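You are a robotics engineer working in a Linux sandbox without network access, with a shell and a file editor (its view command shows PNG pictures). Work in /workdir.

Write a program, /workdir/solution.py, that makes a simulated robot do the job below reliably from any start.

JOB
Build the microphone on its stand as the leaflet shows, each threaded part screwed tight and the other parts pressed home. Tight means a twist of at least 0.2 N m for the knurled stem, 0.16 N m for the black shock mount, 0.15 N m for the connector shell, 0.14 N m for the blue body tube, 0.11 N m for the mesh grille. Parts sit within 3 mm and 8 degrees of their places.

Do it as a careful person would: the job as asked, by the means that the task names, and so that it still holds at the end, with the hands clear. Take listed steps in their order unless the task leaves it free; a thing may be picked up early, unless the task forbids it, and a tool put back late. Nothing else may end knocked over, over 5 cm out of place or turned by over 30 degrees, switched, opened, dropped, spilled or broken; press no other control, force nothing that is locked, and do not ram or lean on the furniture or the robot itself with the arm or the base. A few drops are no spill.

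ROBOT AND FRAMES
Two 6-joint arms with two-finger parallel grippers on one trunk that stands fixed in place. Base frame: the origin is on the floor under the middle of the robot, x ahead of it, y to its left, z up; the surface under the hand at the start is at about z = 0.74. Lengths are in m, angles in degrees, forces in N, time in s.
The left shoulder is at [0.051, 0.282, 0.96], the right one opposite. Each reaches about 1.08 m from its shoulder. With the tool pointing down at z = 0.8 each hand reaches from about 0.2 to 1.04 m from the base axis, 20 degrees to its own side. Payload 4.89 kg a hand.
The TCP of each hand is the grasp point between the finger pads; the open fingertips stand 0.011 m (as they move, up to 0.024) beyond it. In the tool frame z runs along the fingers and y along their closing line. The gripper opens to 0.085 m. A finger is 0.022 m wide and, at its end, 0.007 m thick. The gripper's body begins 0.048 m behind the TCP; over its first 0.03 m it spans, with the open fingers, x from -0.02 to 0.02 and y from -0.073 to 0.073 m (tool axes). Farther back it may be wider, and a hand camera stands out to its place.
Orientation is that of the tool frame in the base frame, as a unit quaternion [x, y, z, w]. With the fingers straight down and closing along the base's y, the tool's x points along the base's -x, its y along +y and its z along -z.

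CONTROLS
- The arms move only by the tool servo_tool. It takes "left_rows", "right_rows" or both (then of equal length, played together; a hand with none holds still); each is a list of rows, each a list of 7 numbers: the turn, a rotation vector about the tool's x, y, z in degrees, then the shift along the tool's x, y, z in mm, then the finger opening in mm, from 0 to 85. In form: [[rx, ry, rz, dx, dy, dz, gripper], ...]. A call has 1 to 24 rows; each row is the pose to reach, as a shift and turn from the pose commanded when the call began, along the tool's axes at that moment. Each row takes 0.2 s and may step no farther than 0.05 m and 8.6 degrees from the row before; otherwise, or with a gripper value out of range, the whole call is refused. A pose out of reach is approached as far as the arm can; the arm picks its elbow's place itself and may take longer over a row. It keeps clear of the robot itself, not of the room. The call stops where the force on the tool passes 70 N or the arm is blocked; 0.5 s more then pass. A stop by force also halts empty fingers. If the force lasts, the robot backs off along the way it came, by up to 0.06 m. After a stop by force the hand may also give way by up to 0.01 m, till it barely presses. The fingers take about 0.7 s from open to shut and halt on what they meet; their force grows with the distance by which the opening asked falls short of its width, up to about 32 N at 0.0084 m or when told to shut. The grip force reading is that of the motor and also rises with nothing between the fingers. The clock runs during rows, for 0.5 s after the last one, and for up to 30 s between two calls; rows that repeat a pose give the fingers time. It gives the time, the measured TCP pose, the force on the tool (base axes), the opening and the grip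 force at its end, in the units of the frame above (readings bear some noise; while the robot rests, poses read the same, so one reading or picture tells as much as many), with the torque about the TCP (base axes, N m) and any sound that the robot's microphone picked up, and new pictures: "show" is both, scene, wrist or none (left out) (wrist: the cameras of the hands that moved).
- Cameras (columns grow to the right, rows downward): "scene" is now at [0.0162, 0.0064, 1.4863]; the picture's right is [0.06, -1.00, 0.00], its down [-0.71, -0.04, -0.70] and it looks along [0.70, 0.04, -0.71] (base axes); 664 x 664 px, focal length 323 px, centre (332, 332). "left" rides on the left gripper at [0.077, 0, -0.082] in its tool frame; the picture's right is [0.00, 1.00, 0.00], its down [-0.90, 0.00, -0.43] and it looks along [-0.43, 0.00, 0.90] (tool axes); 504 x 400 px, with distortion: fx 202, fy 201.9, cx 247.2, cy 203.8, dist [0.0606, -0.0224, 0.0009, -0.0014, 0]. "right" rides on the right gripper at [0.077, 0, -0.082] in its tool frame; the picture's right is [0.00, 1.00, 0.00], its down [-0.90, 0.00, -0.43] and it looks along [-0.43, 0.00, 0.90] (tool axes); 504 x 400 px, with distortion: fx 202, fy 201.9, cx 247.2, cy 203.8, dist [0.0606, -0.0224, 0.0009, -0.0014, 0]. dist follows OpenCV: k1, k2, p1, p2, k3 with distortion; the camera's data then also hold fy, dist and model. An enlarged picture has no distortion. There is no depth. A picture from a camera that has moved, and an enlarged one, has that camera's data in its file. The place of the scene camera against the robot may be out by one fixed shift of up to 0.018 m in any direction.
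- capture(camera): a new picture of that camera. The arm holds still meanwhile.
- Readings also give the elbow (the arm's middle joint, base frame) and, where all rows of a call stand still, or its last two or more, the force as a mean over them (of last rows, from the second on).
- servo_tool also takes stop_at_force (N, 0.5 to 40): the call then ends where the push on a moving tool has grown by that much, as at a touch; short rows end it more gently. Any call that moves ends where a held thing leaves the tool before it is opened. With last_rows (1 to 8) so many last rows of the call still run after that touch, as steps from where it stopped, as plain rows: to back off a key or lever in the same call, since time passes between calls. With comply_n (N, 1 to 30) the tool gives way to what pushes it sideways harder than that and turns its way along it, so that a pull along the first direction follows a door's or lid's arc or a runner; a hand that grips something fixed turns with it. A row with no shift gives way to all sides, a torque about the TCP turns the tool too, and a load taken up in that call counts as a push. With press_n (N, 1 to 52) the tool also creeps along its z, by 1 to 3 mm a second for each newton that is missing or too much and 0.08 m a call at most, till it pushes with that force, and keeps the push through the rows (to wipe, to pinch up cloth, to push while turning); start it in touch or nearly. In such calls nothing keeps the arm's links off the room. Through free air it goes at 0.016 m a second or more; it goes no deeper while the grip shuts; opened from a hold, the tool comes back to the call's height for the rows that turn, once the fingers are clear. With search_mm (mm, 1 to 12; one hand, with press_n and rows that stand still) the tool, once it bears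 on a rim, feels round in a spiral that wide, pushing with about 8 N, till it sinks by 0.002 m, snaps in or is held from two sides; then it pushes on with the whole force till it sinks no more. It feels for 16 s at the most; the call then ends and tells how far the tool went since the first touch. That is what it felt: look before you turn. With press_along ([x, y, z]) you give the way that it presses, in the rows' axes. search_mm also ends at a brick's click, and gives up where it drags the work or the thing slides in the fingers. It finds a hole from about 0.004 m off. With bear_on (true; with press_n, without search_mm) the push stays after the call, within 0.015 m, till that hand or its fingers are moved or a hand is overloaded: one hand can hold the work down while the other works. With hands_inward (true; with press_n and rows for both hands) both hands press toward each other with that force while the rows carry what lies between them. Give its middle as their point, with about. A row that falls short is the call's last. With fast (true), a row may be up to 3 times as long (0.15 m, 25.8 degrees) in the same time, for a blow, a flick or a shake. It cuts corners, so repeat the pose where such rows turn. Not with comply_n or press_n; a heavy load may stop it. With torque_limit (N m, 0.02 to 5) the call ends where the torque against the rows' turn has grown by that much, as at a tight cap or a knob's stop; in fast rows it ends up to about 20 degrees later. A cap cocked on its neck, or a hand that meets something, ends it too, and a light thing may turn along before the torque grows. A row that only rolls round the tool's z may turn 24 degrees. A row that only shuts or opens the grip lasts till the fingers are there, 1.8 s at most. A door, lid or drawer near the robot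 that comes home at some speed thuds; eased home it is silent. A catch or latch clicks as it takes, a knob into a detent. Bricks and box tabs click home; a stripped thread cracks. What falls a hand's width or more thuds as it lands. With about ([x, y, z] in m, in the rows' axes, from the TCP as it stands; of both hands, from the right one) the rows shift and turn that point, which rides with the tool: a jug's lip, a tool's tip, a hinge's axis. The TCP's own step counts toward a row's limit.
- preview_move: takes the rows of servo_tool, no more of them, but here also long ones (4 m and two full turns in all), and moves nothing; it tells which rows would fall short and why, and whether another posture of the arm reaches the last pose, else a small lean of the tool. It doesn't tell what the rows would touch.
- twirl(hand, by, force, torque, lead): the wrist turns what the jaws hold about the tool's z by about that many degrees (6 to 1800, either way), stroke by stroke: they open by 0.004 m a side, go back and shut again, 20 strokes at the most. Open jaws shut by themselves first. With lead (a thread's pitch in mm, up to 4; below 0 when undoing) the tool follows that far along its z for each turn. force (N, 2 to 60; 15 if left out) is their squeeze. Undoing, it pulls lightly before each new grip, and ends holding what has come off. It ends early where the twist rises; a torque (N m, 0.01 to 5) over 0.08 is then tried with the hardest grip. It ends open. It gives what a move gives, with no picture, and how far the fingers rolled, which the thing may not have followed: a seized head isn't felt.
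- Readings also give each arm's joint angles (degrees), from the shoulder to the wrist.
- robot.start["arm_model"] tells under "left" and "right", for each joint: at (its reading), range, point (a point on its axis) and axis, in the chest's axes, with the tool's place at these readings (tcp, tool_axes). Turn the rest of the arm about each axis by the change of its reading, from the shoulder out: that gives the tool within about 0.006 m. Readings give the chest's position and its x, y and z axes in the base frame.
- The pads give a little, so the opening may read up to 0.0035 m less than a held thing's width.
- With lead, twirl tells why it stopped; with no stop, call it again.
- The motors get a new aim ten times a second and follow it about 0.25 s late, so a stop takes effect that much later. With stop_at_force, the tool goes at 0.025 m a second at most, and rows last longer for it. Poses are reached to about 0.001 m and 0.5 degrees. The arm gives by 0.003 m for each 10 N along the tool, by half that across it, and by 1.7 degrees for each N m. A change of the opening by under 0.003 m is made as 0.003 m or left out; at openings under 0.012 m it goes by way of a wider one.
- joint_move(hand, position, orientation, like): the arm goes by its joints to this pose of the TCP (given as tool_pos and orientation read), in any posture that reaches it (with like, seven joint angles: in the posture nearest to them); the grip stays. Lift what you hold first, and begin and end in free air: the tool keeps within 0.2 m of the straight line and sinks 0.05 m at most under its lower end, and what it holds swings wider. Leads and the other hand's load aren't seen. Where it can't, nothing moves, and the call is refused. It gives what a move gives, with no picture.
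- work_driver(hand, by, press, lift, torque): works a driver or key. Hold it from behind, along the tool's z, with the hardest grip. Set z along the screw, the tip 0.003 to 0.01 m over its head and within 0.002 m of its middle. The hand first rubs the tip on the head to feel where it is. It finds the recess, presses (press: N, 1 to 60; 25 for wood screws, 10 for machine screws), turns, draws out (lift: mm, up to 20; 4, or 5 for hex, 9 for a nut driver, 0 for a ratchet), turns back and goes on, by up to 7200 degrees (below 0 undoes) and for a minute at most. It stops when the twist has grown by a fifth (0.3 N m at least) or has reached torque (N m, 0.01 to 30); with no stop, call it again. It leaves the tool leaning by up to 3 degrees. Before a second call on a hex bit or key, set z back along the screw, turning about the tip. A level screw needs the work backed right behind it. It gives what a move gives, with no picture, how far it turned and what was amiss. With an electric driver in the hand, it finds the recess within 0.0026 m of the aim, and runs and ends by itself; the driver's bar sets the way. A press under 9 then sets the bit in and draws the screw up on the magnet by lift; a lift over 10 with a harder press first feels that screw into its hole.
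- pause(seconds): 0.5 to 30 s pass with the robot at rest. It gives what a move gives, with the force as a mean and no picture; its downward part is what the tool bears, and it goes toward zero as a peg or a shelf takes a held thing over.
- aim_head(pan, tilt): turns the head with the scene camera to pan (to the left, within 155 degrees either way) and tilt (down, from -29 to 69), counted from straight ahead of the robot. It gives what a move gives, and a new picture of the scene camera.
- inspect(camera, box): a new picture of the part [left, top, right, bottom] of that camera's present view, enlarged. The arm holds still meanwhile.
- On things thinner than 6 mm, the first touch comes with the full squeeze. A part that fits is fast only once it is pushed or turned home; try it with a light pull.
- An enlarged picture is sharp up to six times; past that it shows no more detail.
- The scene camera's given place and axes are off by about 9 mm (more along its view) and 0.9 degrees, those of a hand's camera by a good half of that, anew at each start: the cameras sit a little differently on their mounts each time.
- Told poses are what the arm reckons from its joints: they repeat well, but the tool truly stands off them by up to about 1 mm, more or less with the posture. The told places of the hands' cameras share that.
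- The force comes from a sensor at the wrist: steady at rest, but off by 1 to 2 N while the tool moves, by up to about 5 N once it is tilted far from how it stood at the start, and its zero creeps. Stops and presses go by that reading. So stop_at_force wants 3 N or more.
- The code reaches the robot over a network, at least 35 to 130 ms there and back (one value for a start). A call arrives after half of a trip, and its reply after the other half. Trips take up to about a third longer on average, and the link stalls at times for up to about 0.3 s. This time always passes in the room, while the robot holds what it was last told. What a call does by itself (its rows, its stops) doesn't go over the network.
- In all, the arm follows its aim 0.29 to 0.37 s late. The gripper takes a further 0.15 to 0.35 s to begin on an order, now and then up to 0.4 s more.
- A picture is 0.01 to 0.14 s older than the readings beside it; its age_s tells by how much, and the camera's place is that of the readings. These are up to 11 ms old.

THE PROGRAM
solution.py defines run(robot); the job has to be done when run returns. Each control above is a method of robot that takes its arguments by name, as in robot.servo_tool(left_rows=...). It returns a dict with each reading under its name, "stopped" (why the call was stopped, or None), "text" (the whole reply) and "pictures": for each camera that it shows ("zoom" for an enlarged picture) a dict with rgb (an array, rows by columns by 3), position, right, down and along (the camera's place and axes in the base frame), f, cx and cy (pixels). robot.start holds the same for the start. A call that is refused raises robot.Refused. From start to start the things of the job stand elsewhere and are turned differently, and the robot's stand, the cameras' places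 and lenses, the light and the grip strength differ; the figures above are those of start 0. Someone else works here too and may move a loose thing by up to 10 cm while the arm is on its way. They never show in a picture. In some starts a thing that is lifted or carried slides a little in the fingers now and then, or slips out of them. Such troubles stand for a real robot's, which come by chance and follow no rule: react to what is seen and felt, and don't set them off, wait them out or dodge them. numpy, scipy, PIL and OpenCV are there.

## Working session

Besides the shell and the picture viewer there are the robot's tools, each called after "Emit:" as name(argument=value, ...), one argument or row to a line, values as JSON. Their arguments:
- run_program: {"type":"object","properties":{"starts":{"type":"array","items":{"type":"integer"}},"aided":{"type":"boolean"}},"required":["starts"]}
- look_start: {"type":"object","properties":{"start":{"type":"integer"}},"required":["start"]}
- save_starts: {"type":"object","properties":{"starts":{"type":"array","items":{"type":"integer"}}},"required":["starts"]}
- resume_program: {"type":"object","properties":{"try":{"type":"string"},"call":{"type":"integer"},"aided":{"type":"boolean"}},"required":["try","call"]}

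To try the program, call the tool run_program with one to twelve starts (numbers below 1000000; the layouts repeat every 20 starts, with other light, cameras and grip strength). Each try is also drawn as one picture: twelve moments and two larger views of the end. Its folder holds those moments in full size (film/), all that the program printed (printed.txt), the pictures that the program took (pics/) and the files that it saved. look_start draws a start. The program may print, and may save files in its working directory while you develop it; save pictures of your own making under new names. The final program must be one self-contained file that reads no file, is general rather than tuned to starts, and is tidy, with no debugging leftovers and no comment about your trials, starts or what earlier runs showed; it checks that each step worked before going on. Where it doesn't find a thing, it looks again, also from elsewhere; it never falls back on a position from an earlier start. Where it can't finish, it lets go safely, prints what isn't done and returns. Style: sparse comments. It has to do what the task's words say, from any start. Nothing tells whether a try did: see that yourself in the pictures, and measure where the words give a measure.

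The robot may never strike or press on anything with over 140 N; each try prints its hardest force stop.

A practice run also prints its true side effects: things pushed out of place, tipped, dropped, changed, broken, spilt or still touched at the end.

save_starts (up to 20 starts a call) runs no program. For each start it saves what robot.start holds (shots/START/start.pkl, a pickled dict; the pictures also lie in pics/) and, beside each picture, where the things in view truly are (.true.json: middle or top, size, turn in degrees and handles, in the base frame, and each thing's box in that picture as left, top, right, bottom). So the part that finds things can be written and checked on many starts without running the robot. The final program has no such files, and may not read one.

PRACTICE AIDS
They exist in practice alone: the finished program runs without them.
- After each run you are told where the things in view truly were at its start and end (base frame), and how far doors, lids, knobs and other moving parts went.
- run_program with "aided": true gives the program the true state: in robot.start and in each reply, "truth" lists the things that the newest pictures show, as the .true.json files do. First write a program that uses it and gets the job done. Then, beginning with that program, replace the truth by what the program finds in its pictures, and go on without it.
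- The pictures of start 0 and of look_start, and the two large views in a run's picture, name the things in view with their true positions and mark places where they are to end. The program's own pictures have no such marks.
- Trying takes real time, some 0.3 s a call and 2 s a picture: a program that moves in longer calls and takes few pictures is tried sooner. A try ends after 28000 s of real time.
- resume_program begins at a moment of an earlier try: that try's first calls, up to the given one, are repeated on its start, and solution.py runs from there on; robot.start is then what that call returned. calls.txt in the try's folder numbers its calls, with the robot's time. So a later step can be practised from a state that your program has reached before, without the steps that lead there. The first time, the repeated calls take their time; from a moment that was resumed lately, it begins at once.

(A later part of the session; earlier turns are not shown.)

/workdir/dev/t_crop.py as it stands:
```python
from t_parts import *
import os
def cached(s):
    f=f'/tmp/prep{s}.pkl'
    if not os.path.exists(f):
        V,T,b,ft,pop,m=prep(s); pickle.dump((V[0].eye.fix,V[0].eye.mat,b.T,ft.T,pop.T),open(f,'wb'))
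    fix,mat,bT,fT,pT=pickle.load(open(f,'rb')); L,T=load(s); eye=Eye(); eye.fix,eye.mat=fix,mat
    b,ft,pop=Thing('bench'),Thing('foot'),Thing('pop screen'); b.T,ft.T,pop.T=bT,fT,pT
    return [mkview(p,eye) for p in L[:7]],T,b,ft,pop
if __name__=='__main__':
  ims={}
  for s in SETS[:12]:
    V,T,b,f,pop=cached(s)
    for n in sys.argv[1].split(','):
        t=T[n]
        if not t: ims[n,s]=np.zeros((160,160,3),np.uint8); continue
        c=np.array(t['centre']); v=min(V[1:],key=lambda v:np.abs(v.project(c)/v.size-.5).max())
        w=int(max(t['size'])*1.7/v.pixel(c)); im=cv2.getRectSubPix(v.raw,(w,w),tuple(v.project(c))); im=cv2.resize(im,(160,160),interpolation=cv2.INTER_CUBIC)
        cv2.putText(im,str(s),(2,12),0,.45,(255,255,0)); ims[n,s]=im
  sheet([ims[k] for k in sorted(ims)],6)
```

View /tmp/a.png

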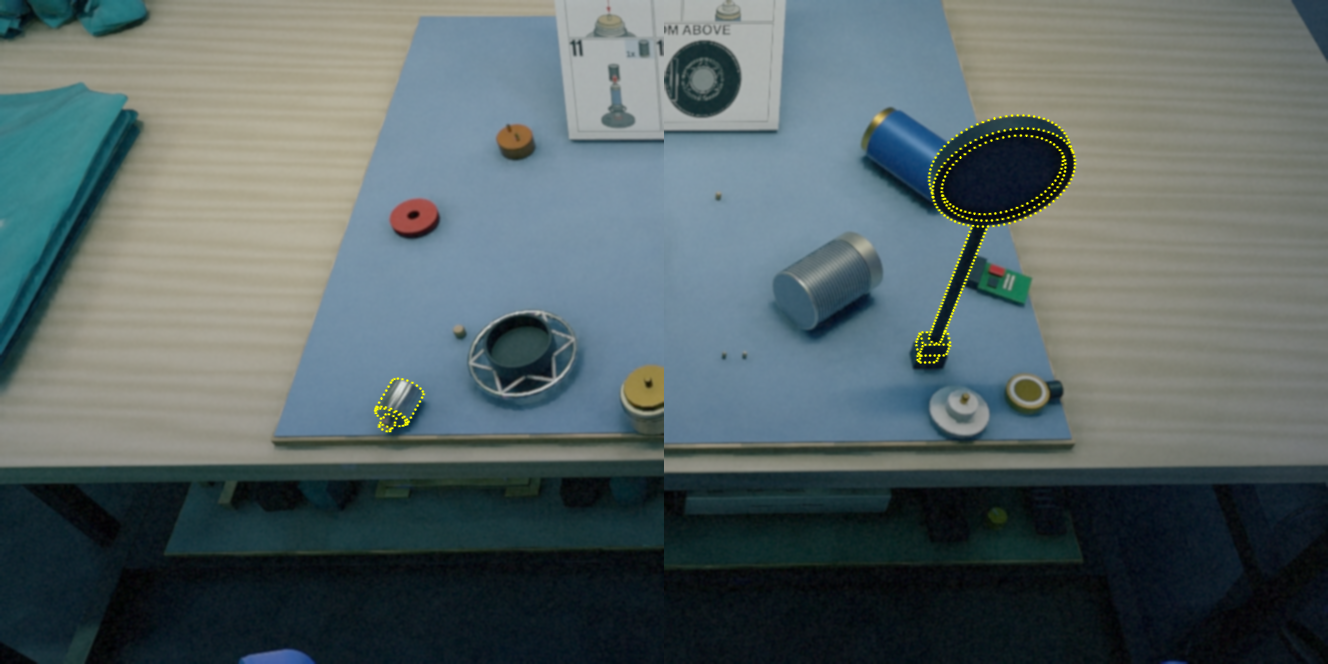

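```bash
cd /workdir/dev; cat t_feat.py | head -50; cat vt.py; cat t_all.py | head -40; ls ../data; ls -d ../runs/*/job_damper* | wc -l; du -sh ../runs; df -h /workdir | tail -1
```

```text
from t_crop import *
NAMES=list(STANCES)[2:]
def ring(view,th,T,margins=(.003,.006,.009)):
    uv=view.project(apply(T,th.hull)); ways=turn(EZ,np.arange(0,360,10.))[:,:2,0]
    outline=uv[(uv@ways.T).argmax(axis=0)]
    outline=np.vstack([outline+s*(np.roll(outline,-1,0)-outline) for s in (0,.33,.67)]); ways=np.tile(ways,(3,1))
    return np.vstack([outline+ways*m/view.pixel(th.centre(T)) for m in margins])
def feats(view,th,others,m):
    T=th.T; cell=max(2,round(MM/view.pixel(th.centre()))); maps=view.maps(cell)
    sources=th.placed(T)+[(mark,T) for mark in MARKS.get(th.name,[])]
    P,n,count=view.edges(th,T,th.reach/16,others,sources); vis=min(1,len(n)/(.5*count+1))
    el=view.lookup(cell,direction_bin(n),P)[0]
    cross=view.lookup(cell,(direction_bin(n)+4)%8,P)[0]
    S,col=view.surface(th,T,16); seen=first_hit(others,pos(view.T),S-pos(view.T))[0]>1
    ec=view.lookup(cell,BINS+col[seen],S[seen])[0]
    at=lambda uv:maps[:,np.clip(uv[:,1]/cell+.5,0,maps.shape[1]-1).astype(int),np.clip(uv[:,0]/cell+.5,0,maps.shape[2]-1).astype(int)]
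    R=at(ring(view,th,T)); I=at(view.project(S[seen])) if seen.any() else R
    share=np.bincount(col,minlength=len(COLOURS))/len(col)
    return dict(el=el,cross=cross,ec=ec,m=m,vis=vis,re=R[:BINS].max(0).mean(),rm=R[:BINS].mean(),rb=R[BINS:BINS+3].max(0).mean(),rs=share@R[BINS:].mean(1),ib=I[BINS:BINS+3].max(0).mean())
def cands(views,th,tilts,places,others,count):
    starts=th.stances(tilts,12); lift=th.centre(starts).mean(0)
    own=np.abs([v.project(places+lift)/v.size-.5 for v in views]).max(-1).argmin(0); S=np.full(len(places),-1.)
    for k,v in enumerate(views):
        ok=np.flatnonzero(own==k); ok=ok[np.isinf(first_hit(v.blockers+others,pos(v.T),places[ok]+lift-pos(v.T))[0])]
        S[ok]=rate(v,th,starts,places[ok],STEP).max(0)
    for rank in range(count):
        j=S.argmax(); c=S[j]; S[norm(places-places[j])<.012]=-1; v=views[own[j]]
        search([v],th,th.stances(tilts,6),places[j]+grid(.006,.006,.002),.002,others)
        for span in (.003,.0015): m=fit([v],th,FLAT,span,others)[0]
        yield dict(feats(v,th,v.blockers+others,m),c=c,rank=rank,p=th.centre(),T=th.T,view=own[j])
if __name__=='__main__':
  rows=[]
  for s in map(int,sys.argv[2:]):
    V,T,b,f,pop=cached(s); places=apply(b.T,grid(.48,.285,.004)); loc=np.abs(apply(inv(b.T),places)); places[:,2]=np.where((loc[:,0]<.404)&(loc[:,1]<.269),BOARD,TABLE)
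    others=f.placed()+pop.placed()+b.placed()[1:]
    for n in NAMES:
        th=Thing(n); pl=places
        for so in [so.at(x.T) for x in (f,pop) for so in x.solids]+[so.at(b.T) for so in b.solids[1:]]: pl=pl[so.distance(pl+EZ*.01)>.35*np.ptp(th.hull,axis=0).min()]
        for kind,tilts in enumerate((STANCES[n][:1],STANCES[n][1:])):
            for r in cands(V[1:],th,tilts,pl,others,8 if kind==0 else 3):
                d={k:norm((r['p']-t['centre'])[:2]) for k,t in T.items() if t and k in NAMES}; near=min(d,key=d.get)
                rows.append(dict(r,s=s,n=n,kind=kind,d=d.get(n,9),on=near if d[near]<.04 else None))
  pickle.dump(rows,open(sys.argv[1],'wb'))
import sys,pickle,time,glob,json; sys.path.insert(0,'/workdir/dev')
from full import *
np.set_printoptions(precision=3,suppress=True,linewidth=200)
OLD={'circuit board':'pcb','pop screen':'pop','bench':'board'}
SETS=(100,102,107,201,203,204,205,206,208,209,211,214,217)
def load(s):
    L,T=pickle.load(open(f'/workdir/data/{s}.pkl','rb'))
    for p in L: p['rgb']=cv2.imdecode(p['png'],1)
    return L,{n:T.get(OLD.get(n,n)) for n in PIECES}
def fingers(tool,width):
    half,tip=width/2/MM,fingertip(width)/MM
    return [(Box('black',(26,18,70),(0,s*(half+8),tip-34)),tool) for s in (-1,1)]
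def draw(view,models,others=(),gain=1.6,zoom=1):
    raw=getattr(view,'raw',view.rgb)
    im=np.clip(255*(raw/255.)**(1/gain),0,255).astype(np.uint8)
    im=cv2.resize(im,None,fx=zoom,fy=zoom,interpolation=cv2.INTER_CUBIC)
    for m in models:
        if m.T is None: continue
        px=view.pixel(m.centre()); P,n,_=view.edges(m,m.T,max(5*px/zoom,m.reach/100),view.blockers+list(others))
        for u in view.project(P):
            u=(u+.5)*zoom-.5
            if np.abs(u).max()<5000: cv2.circle(im,tuple(np.round(u*16).astype(int)),10,(255,255,0),-1,cv2.LINE_AA,4)
    return im
def sheet(ims,cols,out='/tmp/m1.png'):
    h=max(i.shape[0] for i in ims); w=max(i.shape[1] for i in ims); rows=-(-len(ims)//cols)
    W=np.zeros((rows*h,cols*w,3),np.uint8)
    for k,i in enumerate(ims): W[k//cols*h:k//cols*h+i.shape[0],k%cols*w:k%cols*w+i.shape[1]]=i
    cv2.imwrite(out,W[...,::-1])
def mkview(p,eye):
    v=View(p,eye,fingers(p['tool'],p['width']) if p.get('tool') is not None else ()); v.raw=p['rgb']; return v
from t_crop import *
from mock import Mock
import full
log=[]
_loc=World.locate
def loc(w,views,th,tilts,place,half):
    r=_loc(w,views,th,tilts,place,half); log.append((th.name,r,th.centre(),tilts[0]==STANCES[th.name][0])); return r
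World.locate=loc
_rate=full.rate
def rt(view,thing,starts,places,step,*a,**k):
    s=_rate(view,thing,starts,places,step,*a,**k)
    if k.get('loose') and len(places) and T.get(thing.name) and abs(angle_between(axis_of(starts[0]),EZ)-STANCES[thing.name][0])<1:
        ok=norm((places-T[thing.name]['centre'])[:,:2])<.008
        if ok.any(): co[thing.name]=max(co.get(thing.name,-9),s[:,ok].max())
    return s
full.rate=rt
for s in map(int,sys.argv[1:]):
    V,T,b,f,pop=cached(s); W=World(Mock(s%20)); W.bench.T=b.T; t0=time.time(); log.clear(); co={}
    W.find_in_holder(V[1:]); pr=W.rating([facing_view(V[1:],pop.centre())],pop,[0]) if 0 else 0
    W.stack.T=W.find(V[1:],W.stack,(0,),W.places())[1]
    W.find_all(V[1:],W.places(),SURE); out=[]
    for n,th in W.things.items():
        if not T.get(n): out.append(n[:4]+'?'); continue
        mine=[(r,norm((c-T[n]['centre'])[:2])<.012,k) for m,r,c,k in log if m==n]
        good=[(r,i) for i,(r,ok,k) in enumerate(mine) if ok and k]; bad=max([r for r,ok,k in mine if not ok],default=-1)
        state='' if th.T is not None and norm((th.centre()-T[n]['centre'])[:2])<.03 else 'WRONG' if th.T is not None else 'miss' if th.hint is None else 'hint' if norm((th.hint-T[n]['centre'])[:2])<.02 else 'badhint'
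        if n=='pop screen': out.append('pop'+state); continue
        out.append('%s %s%s c%.1f%s'%(n[:4],'%.2f#%d'%max(good) if good else '-','/%.2f'%bad if bad>-1 else '',co.get(n,-9),' '+state.upper() if state else ''))
    print(s,' | '.join(out),'%.0fs'%(time.time()-t0),flush=True)
100.pkl
102.pkl
107.pkl
201.pkl
203.pkl
204.pkl
205.pkl
206.pkl
208.pkl
209.pkl
211.pkl
214.pkl
217.pkl
eyes.pkl
eyes2.pkl
poses.pkl
poses2.pkl
scene_eyes.pkl
24
2.4G	../runs
/dev/vda        252G  4.0G   78G   5% /
```

```bash
cd /workdir; wc -l src/*.py; ls runs | tail -20; cat build.py; cat dev/stub.py; cat dev/ed.py
```

```text
  123 src/a_geom.py
  122 src/b_arm.py
  124 src/c_shapes.py
   85 src/d_parts.py
  322 src/e_vision.py
  248 src/f_hand.py
  324 src/g_world.py
  181 src/h_plan.py
  424 src/i_job.py
 1953 total
048_start18
049_start18
050_start0
050_start18
050_start3
050_start5
051_start18
052_start18
053_start18
054_start18
055_start18
056_start18
057_start1
057_start2
057_start3
057_start4
058_start6
058_start7
058_start8
058_start9
import glob,sys
text='\n\n'.join(open(f).read().strip('\n')+'\n' for f in sorted(glob.glob('/workdir/src/*.py')))
open('/workdir/dev/full.py','w').write(text)
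if 'final' in sys.argv: open('/workdir/solution.py','w').write(text)
import sys; sys.path.insert(0,'/workdir/dev'); import wrap
def run(robot): wrap.run(robot,verbose=True)
def sub(f,a,b,cnt=1):
    f='/workdir/'+f; s=open(f).read(); assert a in s,(f,a); open(f,'w').write(s.replace(a,b,cnt))
def cut(f,a,b,new):
    f='/workdir/'+f; s=open(f).read(); i=s.index(a); j=s.index(b,i) if b else len(s); open(f,'w').write(s[:i]+new+s[j:])
```

```bash
cd /workdir; cat src/a_geom.py src/b_arm.py src/c_shapes.py
```

```text
"""Builds the studio microphone on its stand, step by step as its leaflet shows."""
import time
from collections import namedtuple
from functools import cached_property

import cv2
import numpy as np
from scipy import ndimage
from scipy.spatial.transform import Rotation

MM = 0.001
EX, EY, EZ = np.eye(3)
DOWN = np.diag([-1.0, 1.0, -1.0])


class Trouble(Exception):
    """A step went wrong and may be tried again."""


# ---------------------------------------------------------------- geometry

def unit(v):
    v = np.asarray(v, float)
    return v / np.maximum(np.linalg.norm(v, axis=-1, keepdims=True), 1e-12)


def norm(v):
    return np.linalg.norm(v, axis=-1)


def turn(axis, degrees):
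    return Rotation.from_rotvec(np.multiply.outer(np.radians(degrees), axis)).as_matrix()


def rotvec(R):
    return Rotation.from_matrix(R).as_rotvec(degrees=True)


def wrap(degrees, period=360.0):
    return (degrees + period / 2) % period - period / 2


def heading(v):
    return np.degrees(np.arctan2(v[..., 1], v[..., 0]))


def angle_between(a, b):
    return np.degrees(np.arccos(np.clip(np.sum(unit(a) * unit(b), axis=-1), -1, 1)))


def pose(p=(0, 0, 0), R=np.eye(3)):
    p, R = np.asarray(p, float), np.asarray(R, float)
    T = np.zeros(np.broadcast_shapes(p.shape[:-1], R.shape[:-2]) + (4, 4))
    T[..., :3, :3], T[..., :3, 3], T[..., 3, 3] = R, p, 1
    return T


def pos(T):
    return T[..., :3, 3]


def rot(T):
    return T[..., :3, :3]


def axis_of(T, i=2):
    return T[..., :3, i]


def inv(T):
    Rt = np.swapaxes(rot(T), -1, -2)
    return pose(-(Rt @ pos(T)[..., None])[..., 0], Rt)


def apply(T, points):
    return points @ np.swapaxes(rot(T), -1, -2) + pos(T)[..., None, :]


def shifted(T, by):
    return pose(pos(T) + by, rot(T))


def twist(x):
    """The pose for a shift x[:3] and a rotation vector x[3:], in radians."""
    return pose(x[:3], Rotation.from_rotvec(x[3:]).as_matrix())


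def swing(a, b):
    """The least rotation that takes direction a to direction b."""
    n = np.cross(a, b)
    if norm(n) < 1e-9:
        n = np.cross(a, EX if abs(unit(a)[0]) < 0.9 else EY)
    return turn(unit(n), angle_between(a, b))


def between(A, B, n):
    """n poses on the straight way from A to B, the last one being B."""
    s = np.arange(1, n + 1)[:, None] / n
    w = np.radians(rotvec(rot(A).T @ rot(B)))
    return pose(pos(A) + s * (pos(B) - pos(A)), rot(A) @ Rotation.from_rotvec(s * w).as_matrix())


def gap(A, B):
    """Distance and angle between poses."""
    trace = np.sum(rot(A) * rot(B), axis=(-1, -2))
    return norm(pos(A) - pos(B)), np.degrees(np.arccos(np.clip((trace - 1) / 2, -1, 1)))


class Solid:
    """An obstacle: a box (three half sizes) or a cylinder along its z (radius, half height)."""

    def __init__(self, T, half):
        self.T, self.half = T, np.asarray(half, float)

    def distance(self, points):
        q = np.abs((points - pos(self.T)) @ rot(self.T))
        if len(self.half) == 2:
            q = np.stack([np.hypot(q[..., 0], q[..., 1]), q[..., 2]], axis=-1)
        q = q - self.half
        return norm(np.maximum(q, 0)) + np.minimum(q.max(axis=-1), 0)

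    def at(self, T):
        return Solid(T @ self.T, self.half)
# ---------------------------------------------------------------- the robot's body

CAMERA = pose([0.077, 0, -0.082], turn(EY, -25.45) @ turn(EZ, 90))
WIDEST = 0.085
PARKED = np.array([0.38, 0.4, 1.33])
HAND_OUTLINE = np.array([(0, 0, 0, 30), (0, 40, -5, 28), (0, -40, -5, 28), (0, 45, -60, 42), (0, -45, -60, 42),
                         (0, 0, -105, 62), (0, 0, -170, 48), (82, 0, -101, 28)]) * MM


def fingertip(opening):
    """How far the fingertips stand beyond the TCP."""
    return np.sqrt(0.057 ** 2 - (opening / 2 - 0.0058) ** 2) - 0.0327


def ball_row(a, b, radius, count):
    return [(*(np.array(a) + s * np.subtract(b, a)), radius) for s in np.linspace(0, 1, count)]


def finger_corners(opening):
    return np.array([(x, side * (opening / 2 + y), fingertip(opening))
                     for x in (-11 * MM, 11 * MM) for y in (0, 7.5 * MM) for side in (-1, 1)])


def finger_pieces(opening):
    half, tip = opening / 2 / MM, fingertip(opening) / MM
    return [Box("black", (26, 18, 70), (0, side * (half + 8), tip - 34)) for side in (-1, 1)]


def finger_balls(opening):
    half, tip, balls = opening / 2 / MM, fingertip(opening) / MM, []
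    for side in (-1, 1):
        for x in (-7.5, 0, 7.5):
            balls += ball_row((x, side * (half + 3.7), tip - 3.7), (x, side * (half + 3.7), tip - 34), 3.7, 6)
        for x in (-3.5, 3.5):
            balls += ball_row((x, side * (half + 9), tip - 11), (x, side * (half + 9), tip - 34), 5, 4)
    return np.array(balls) * MM


def hand_balls(opening):
    half, tip, balls = opening / 2 / MM, fingertip(opening) / MM, []
    for side in (-1, 1):
        for x in (-7, 7):
            balls += ball_row((x, side * (half + 8), tip - 45), (x, side * (half + 22), tip - 51), 10, 2)
            balls += ball_row((x, side * (half + 22), tip - 51), (x, side * 61, -80), 11, 4)[1:]
        for x in (-10, 10):
            balls += ball_row((x, side * (half + 7), tip - 48), (x, side * 14, -78), 10, 4)
        balls += ball_row((0, side * 12, -68), (0, side * 22, -88), 22, 2)
    balls += ball_row((0, 0, -128), (0, 0, -190), 43, 4)
    balls += [(82, 0, -101, 26), (55, 0, -113, 14), (-42, 0, -97, 22), (-42, 0, -112, 22)]
    return np.array(balls) * MM


class Chain:
    """Kinematics of one arm with its elbow up; the right arm is the mirror image of the left."""

    def __init__(self, model, chest):
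        point, axis = np.array(model["point"]), np.array(model["axis"])
        self.mirror = np.array([1, np.sign(point[0, 1]), 1])
        self.base = (point[0] + chest) * self.mirror
        self.limits = np.delete(np.array(model["range"]), 2, axis=0)
        across = axis[1]
        flat = lambda v: norm(v - across * (v @ across))
        self.upper, self.fore = flat(point[3] - point[1]), flat(point[4] - point[3])
        self.offset = abs((point[5] - point[0]) @ across)
        self.link = abs((point[6] - point[5]) @ axis[5])
        self.tool = abs((np.array(model["tcp"]) - point[5]) @ axis[6])

    def inverse(self, T):
        """Joint angles for poses, and how far they stay from limits and singularities, in degrees."""
        x, z = axis_of(T, 0) * self.mirror, axis_of(T) * self.mirror
        w = pos(T) * self.mirror - self.tool * z - self.base
        r = np.maximum(norm(w[..., :2]), self.offset + 1e-6)
        pan = np.arctan2(w[..., 1], w[..., 0]) + np.arcsin(self.offset / r)
        e, n = self._plane(pan)
        dip = np.arctan2(-np.sum(z * e, -1), -z[..., 2])
        link = e * np.cos(dip)[..., None] - EZ * np.sin(dip)[..., None]
        w = w - self.link * link
        out, up = np.sum(w * e, -1), w[..., 2]
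        bend = (out ** 2 + up ** 2 - self.upper ** 2 - self.fore ** 2) / (2 * self.upper * self.fore)
        elbow = np.arccos(np.clip(bend, -1, 1))
        lift = np.arctan2(out, up) - np.arctan2(self.fore * np.sin(elbow), self.upper + self.fore * np.cos(elbow))
        q = np.degrees(np.stack([
            -pan, lift, elbow, lift + elbow - dip, np.arccos(np.clip(-np.sum(z * n, -1), -1, 1)),
            np.arctan2(np.sum(x * np.cross(z, link), -1), -np.sum(x * link, -1))], axis=-1))
        slack = np.minimum(q - self.limits[:, 0], self.limits[:, 1] - q).min(axis=-1)
        for room in (q[..., 2] - 12, 157.5 - q[..., 2], q[..., 4] - 10, 145 - q[..., 4], (r - 0.2) * 500):
            slack = np.minimum(slack, room)
        return q, slack

    @staticmethod
    def _plane(pan):
        c, s, o = np.cos(pan), np.sin(pan), np.zeros_like(pan)
        return np.stack([c, s, o], -1), np.stack([-s, c, o], -1)

    def _joints(self, q):
        a = np.radians(q)[..., None]
        e, n = self._plane(-a[..., 0, 0])
        lift, fore = a[..., 1, :], a[..., 1, :] + a[..., 2, :]
        dip = fore - a[..., 3, :]
        elbow = self.base + self.upper * (e * np.sin(lift) + EZ * np.cos(lift))
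        wrist = elbow + self.fore * (e * np.sin(fore) + EZ * np.cos(fore))
        link = e * np.cos(dip) - EZ * np.sin(dip)
        z = -(e * np.sin(dip) + EZ * np.cos(dip)) * np.sin(a[..., 4, :]) - n * np.cos(a[..., 4, :])
        x = -link * np.cos(a[..., 5, :]) + np.cross(z, link) * np.sin(a[..., 5, :])
        return n, elbow, wrist, link, z, x

    def forward(self, q):
        n, _, wrist, link, z, x = self._joints(q)
        p = wrist - self.offset * n + self.link * link + self.tool * z
        x, z = x * self.mirror, z * self.mirror
        return pose(p * self.mirror, np.stack([x, np.cross(z, x), z], axis=-1))

    def balls(self, q):
        """Centres and radii of balls that cover the arm's links."""
        n, elbow, wrist, link, z, _ = self._joints(q)
        corner = wrist - self.offset * n
        head = corner + self.link * link
        rods = [(self.base - 0.138 * n, elbow - 0.138 * n, 0.07, 7), (elbow - 0.16 * n, elbow, 0.07, 3),
                (elbow, wrist, 0.052, 11), (wrist + 0.025 * n, corner, 0.054, 5),
                (corner - 0.025 * link, head, 0.052, 4), (head - 0.025 * z, head + 0.04 * z, 0.052, 3)]
        centres = [a + s * (b - a) for a, b, _, count in rods for s in np.linspace(0, 1, count)]
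        return np.stack(centres, axis=-2) * self.mirror, np.repeat([r[2] for r in rods], [r[3] for r in rods])
# ---------------------------------------------------------------- what things look like

class Lathe:
    """A turned piece, given by the diameters and heights of its profile in mm."""

    def __init__(self, colour, *profile, T=np.eye(4)):
        self.colour, self.T = colour, T
        self.r, self.z = (np.array(profile, float) * [0.5 * MM, MM]).T
        self.flat = np.diff(self.z) == 0
        self.slope = np.diff(self.r) / np.where(self.flat, 1, np.diff(self.z))
        self.middle = np.array([0, 0, (self.z.min() + self.z.max()) / 2])
        self.reach = np.hypot(self.r.max(), np.ptp(self.z) / 2)

    def hit(self, eye, rays):
        """The multiple of each ray at which it first meets the piece."""
        r0, r1, z0, z1, k = self.r[:-1], self.r[1:], self.z[:-1], self.z[1:], self.slope
        dz, dd, de = rays[:, 2:], np.sum(rays[:, :2] ** 2, 1, keepdims=True), rays[:, :2] @ eye[:2, None]
        a, b = r0 + k * (eye[2] - z0), k * dz
        A, B, C = dd - b * b, de - a * b, eye[:2] @ eye[:2] - a * a
        with np.errstate(all="ignore"):
            t = (z0 - eye[2]) / dz
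            rho = np.sqrt(eye[:2] @ eye[:2] + 2 * t * de + t * t * dd)
            best = np.where(self.flat & (t > 0) & ((rho - r0) * (rho - r1) <= 0), t, np.inf)
            for sign in (-1, 1):
                t = (-B + sign * np.sqrt(B * B - A * C)) / A
                z = eye[2] + t * dz
                best = np.where(~self.flat & (t > 0) & (t < best) & ((z - z0) * (z - z1) <= 0), t, best)
        return best.min(axis=1)

    def edges(self, eye, spacing):
        """Points on the rims and the outline, with the direction of the edge at each."""
        out = []
        for r, z in sorted(set(zip(self.r, self.z))):
            n = max(8, int(2 * np.pi * r / spacing))
            ring = turn(EZ, np.arange(n) * 360 / n)
            if r > 0:
                out.append(np.hstack([ring[:, :, 0] * r + EZ * z, ring[:, :, 1]]))
        for i in np.flatnonzero(~self.flat):
            c = (self.r[i] + self.slope[i] * (eye[2] - self.z[i])) / max(norm(eye[:2]), 1e-9)
            for sign in (-1, 1) if abs(c) < 1 else ():
                way = turn(EZ, heading(eye) + sign * np.degrees(np.arccos(c)))[:, 0]
                out.append(segment(*(way * self.r[j] + EZ * self.z[j] for j in (i, i + 1)), spacing))
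        return np.vstack(out)

    def solids(self):
        rims = [(self.r[i:i + 2].max(), *self.z[i:i + 2]) for i in np.flatnonzero(np.diff(self.z) > 0)]
        return [Solid(pose([0, 0, (low + high) / 2]), [r, (high - low) / 2])
                for r, low, high in rims or [(self.r.max(), self.z[0] - MM, self.z[0] + MM)]]

    def hull(self):
        ring = turn(EZ, np.arange(0, 360, 15))[:, :, 0]
        return (ring[:, None] * self.r[:, None] + EZ * self.z[:, None]).reshape(-1, 3)


class Box:
    """A block, given by its size and its middle in mm."""

    def __init__(self, colour, size, middle=(0, 0, 0), T=np.eye(4)):
        self.colour, self.T = colour, T
        self.half, self.middle = np.array(size) * MM / 2, np.array(middle) * MM
        self.reach = norm(self.half)

    def hit(self, eye, rays):
        with np.errstate(all="ignore"):
            a, b = ((self.middle + sign * self.half - eye) / rays for sign in (-1, 1))
        near, far = np.minimum(a, b).max(axis=1), np.maximum(a, b).min(axis=1)
        return np.where((near <= far) & (near > 0), near, np.inf)

    def edges(self, eye, spacing):
        corners = self.hull()
        return np.vstack([segment(corners[i], corners[i | bit], spacing)
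                          for i in range(8) for bit in (1, 2, 4) if not i & bit])

    def solids(self):
        return [Solid(pose(self.middle), self.half)]

    def hull(self):
        return self.middle + self.half * [(x, y, z) for x in (-1, 1) for y in (-1, 1) for z in (-1, 1)]


class Line:
    """An upright line on a cylinder, given by its diameter, bearing and ends in mm."""

    def __init__(self, diameter, bearing, *heights):
        self.ends = [turn(EZ, bearing) @ [diameter / 2 * MM, 0, z * MM] for z in heights]

    def edges(self, eye, spacing):
        return segment(*self.ends, spacing)


def segment(a, b, spacing):
    n = int(norm(b - a) / spacing + 0.3)
    s = (np.arange(n)[:, None] + 0.5) / max(n, 1)
    return np.hstack([a + s * (b - a), np.tile(unit(b - a), (n, 1))])


def rod(colour, diameter, bottom, top, x=0, y=0):
    return Lathe(colour, (0, bottom), (diameter, bottom), (diameter, top), (0, top), T=pose([x * MM, y * MM, 0]))


def facing(z):
    """The frame of a disc that stands on edge at a height in mm, with its faces along y."""
    return pose([0, 0, z * MM], turn(EX, -90))


def slotted(colour, size, slot, middle):
    """Four walls round an upright slot."""
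    (a, b, h), (c, d), (x, y, z) = size, slot, middle
    return ([Box(colour, (a, (b - d) / 2, h), (x, y + s * (b + d) / 4, z)) for s in (-1, 1)]
            + [Box(colour, ((a - c) / 2, d, h), (x + s * (a + c) / 4, y, z)) for s in (-1, 1)])


def first_hit(placed, eye, rays):
    """For rays from an eye, the multiple at which each first meets one of the placed pieces, and which."""
    best, which = np.full(len(rays), np.inf), np.full(len(rays), -1)
    ways = unit(rays)
    for i, (piece, T) in enumerate(placed):
        to = pos(T) + rot(T) @ piece.middle - eye
        near = np.flatnonzero(to @ to - (ways @ to) ** 2 < piece.reach ** 2)
        if len(near):
            t = piece.hit((eye - pos(T)) @ rot(T), rays[near] @ rot(T))
            which[near[t < best[near]]] = i
            best[near] = np.minimum(best[near], t)
    return best, which
```

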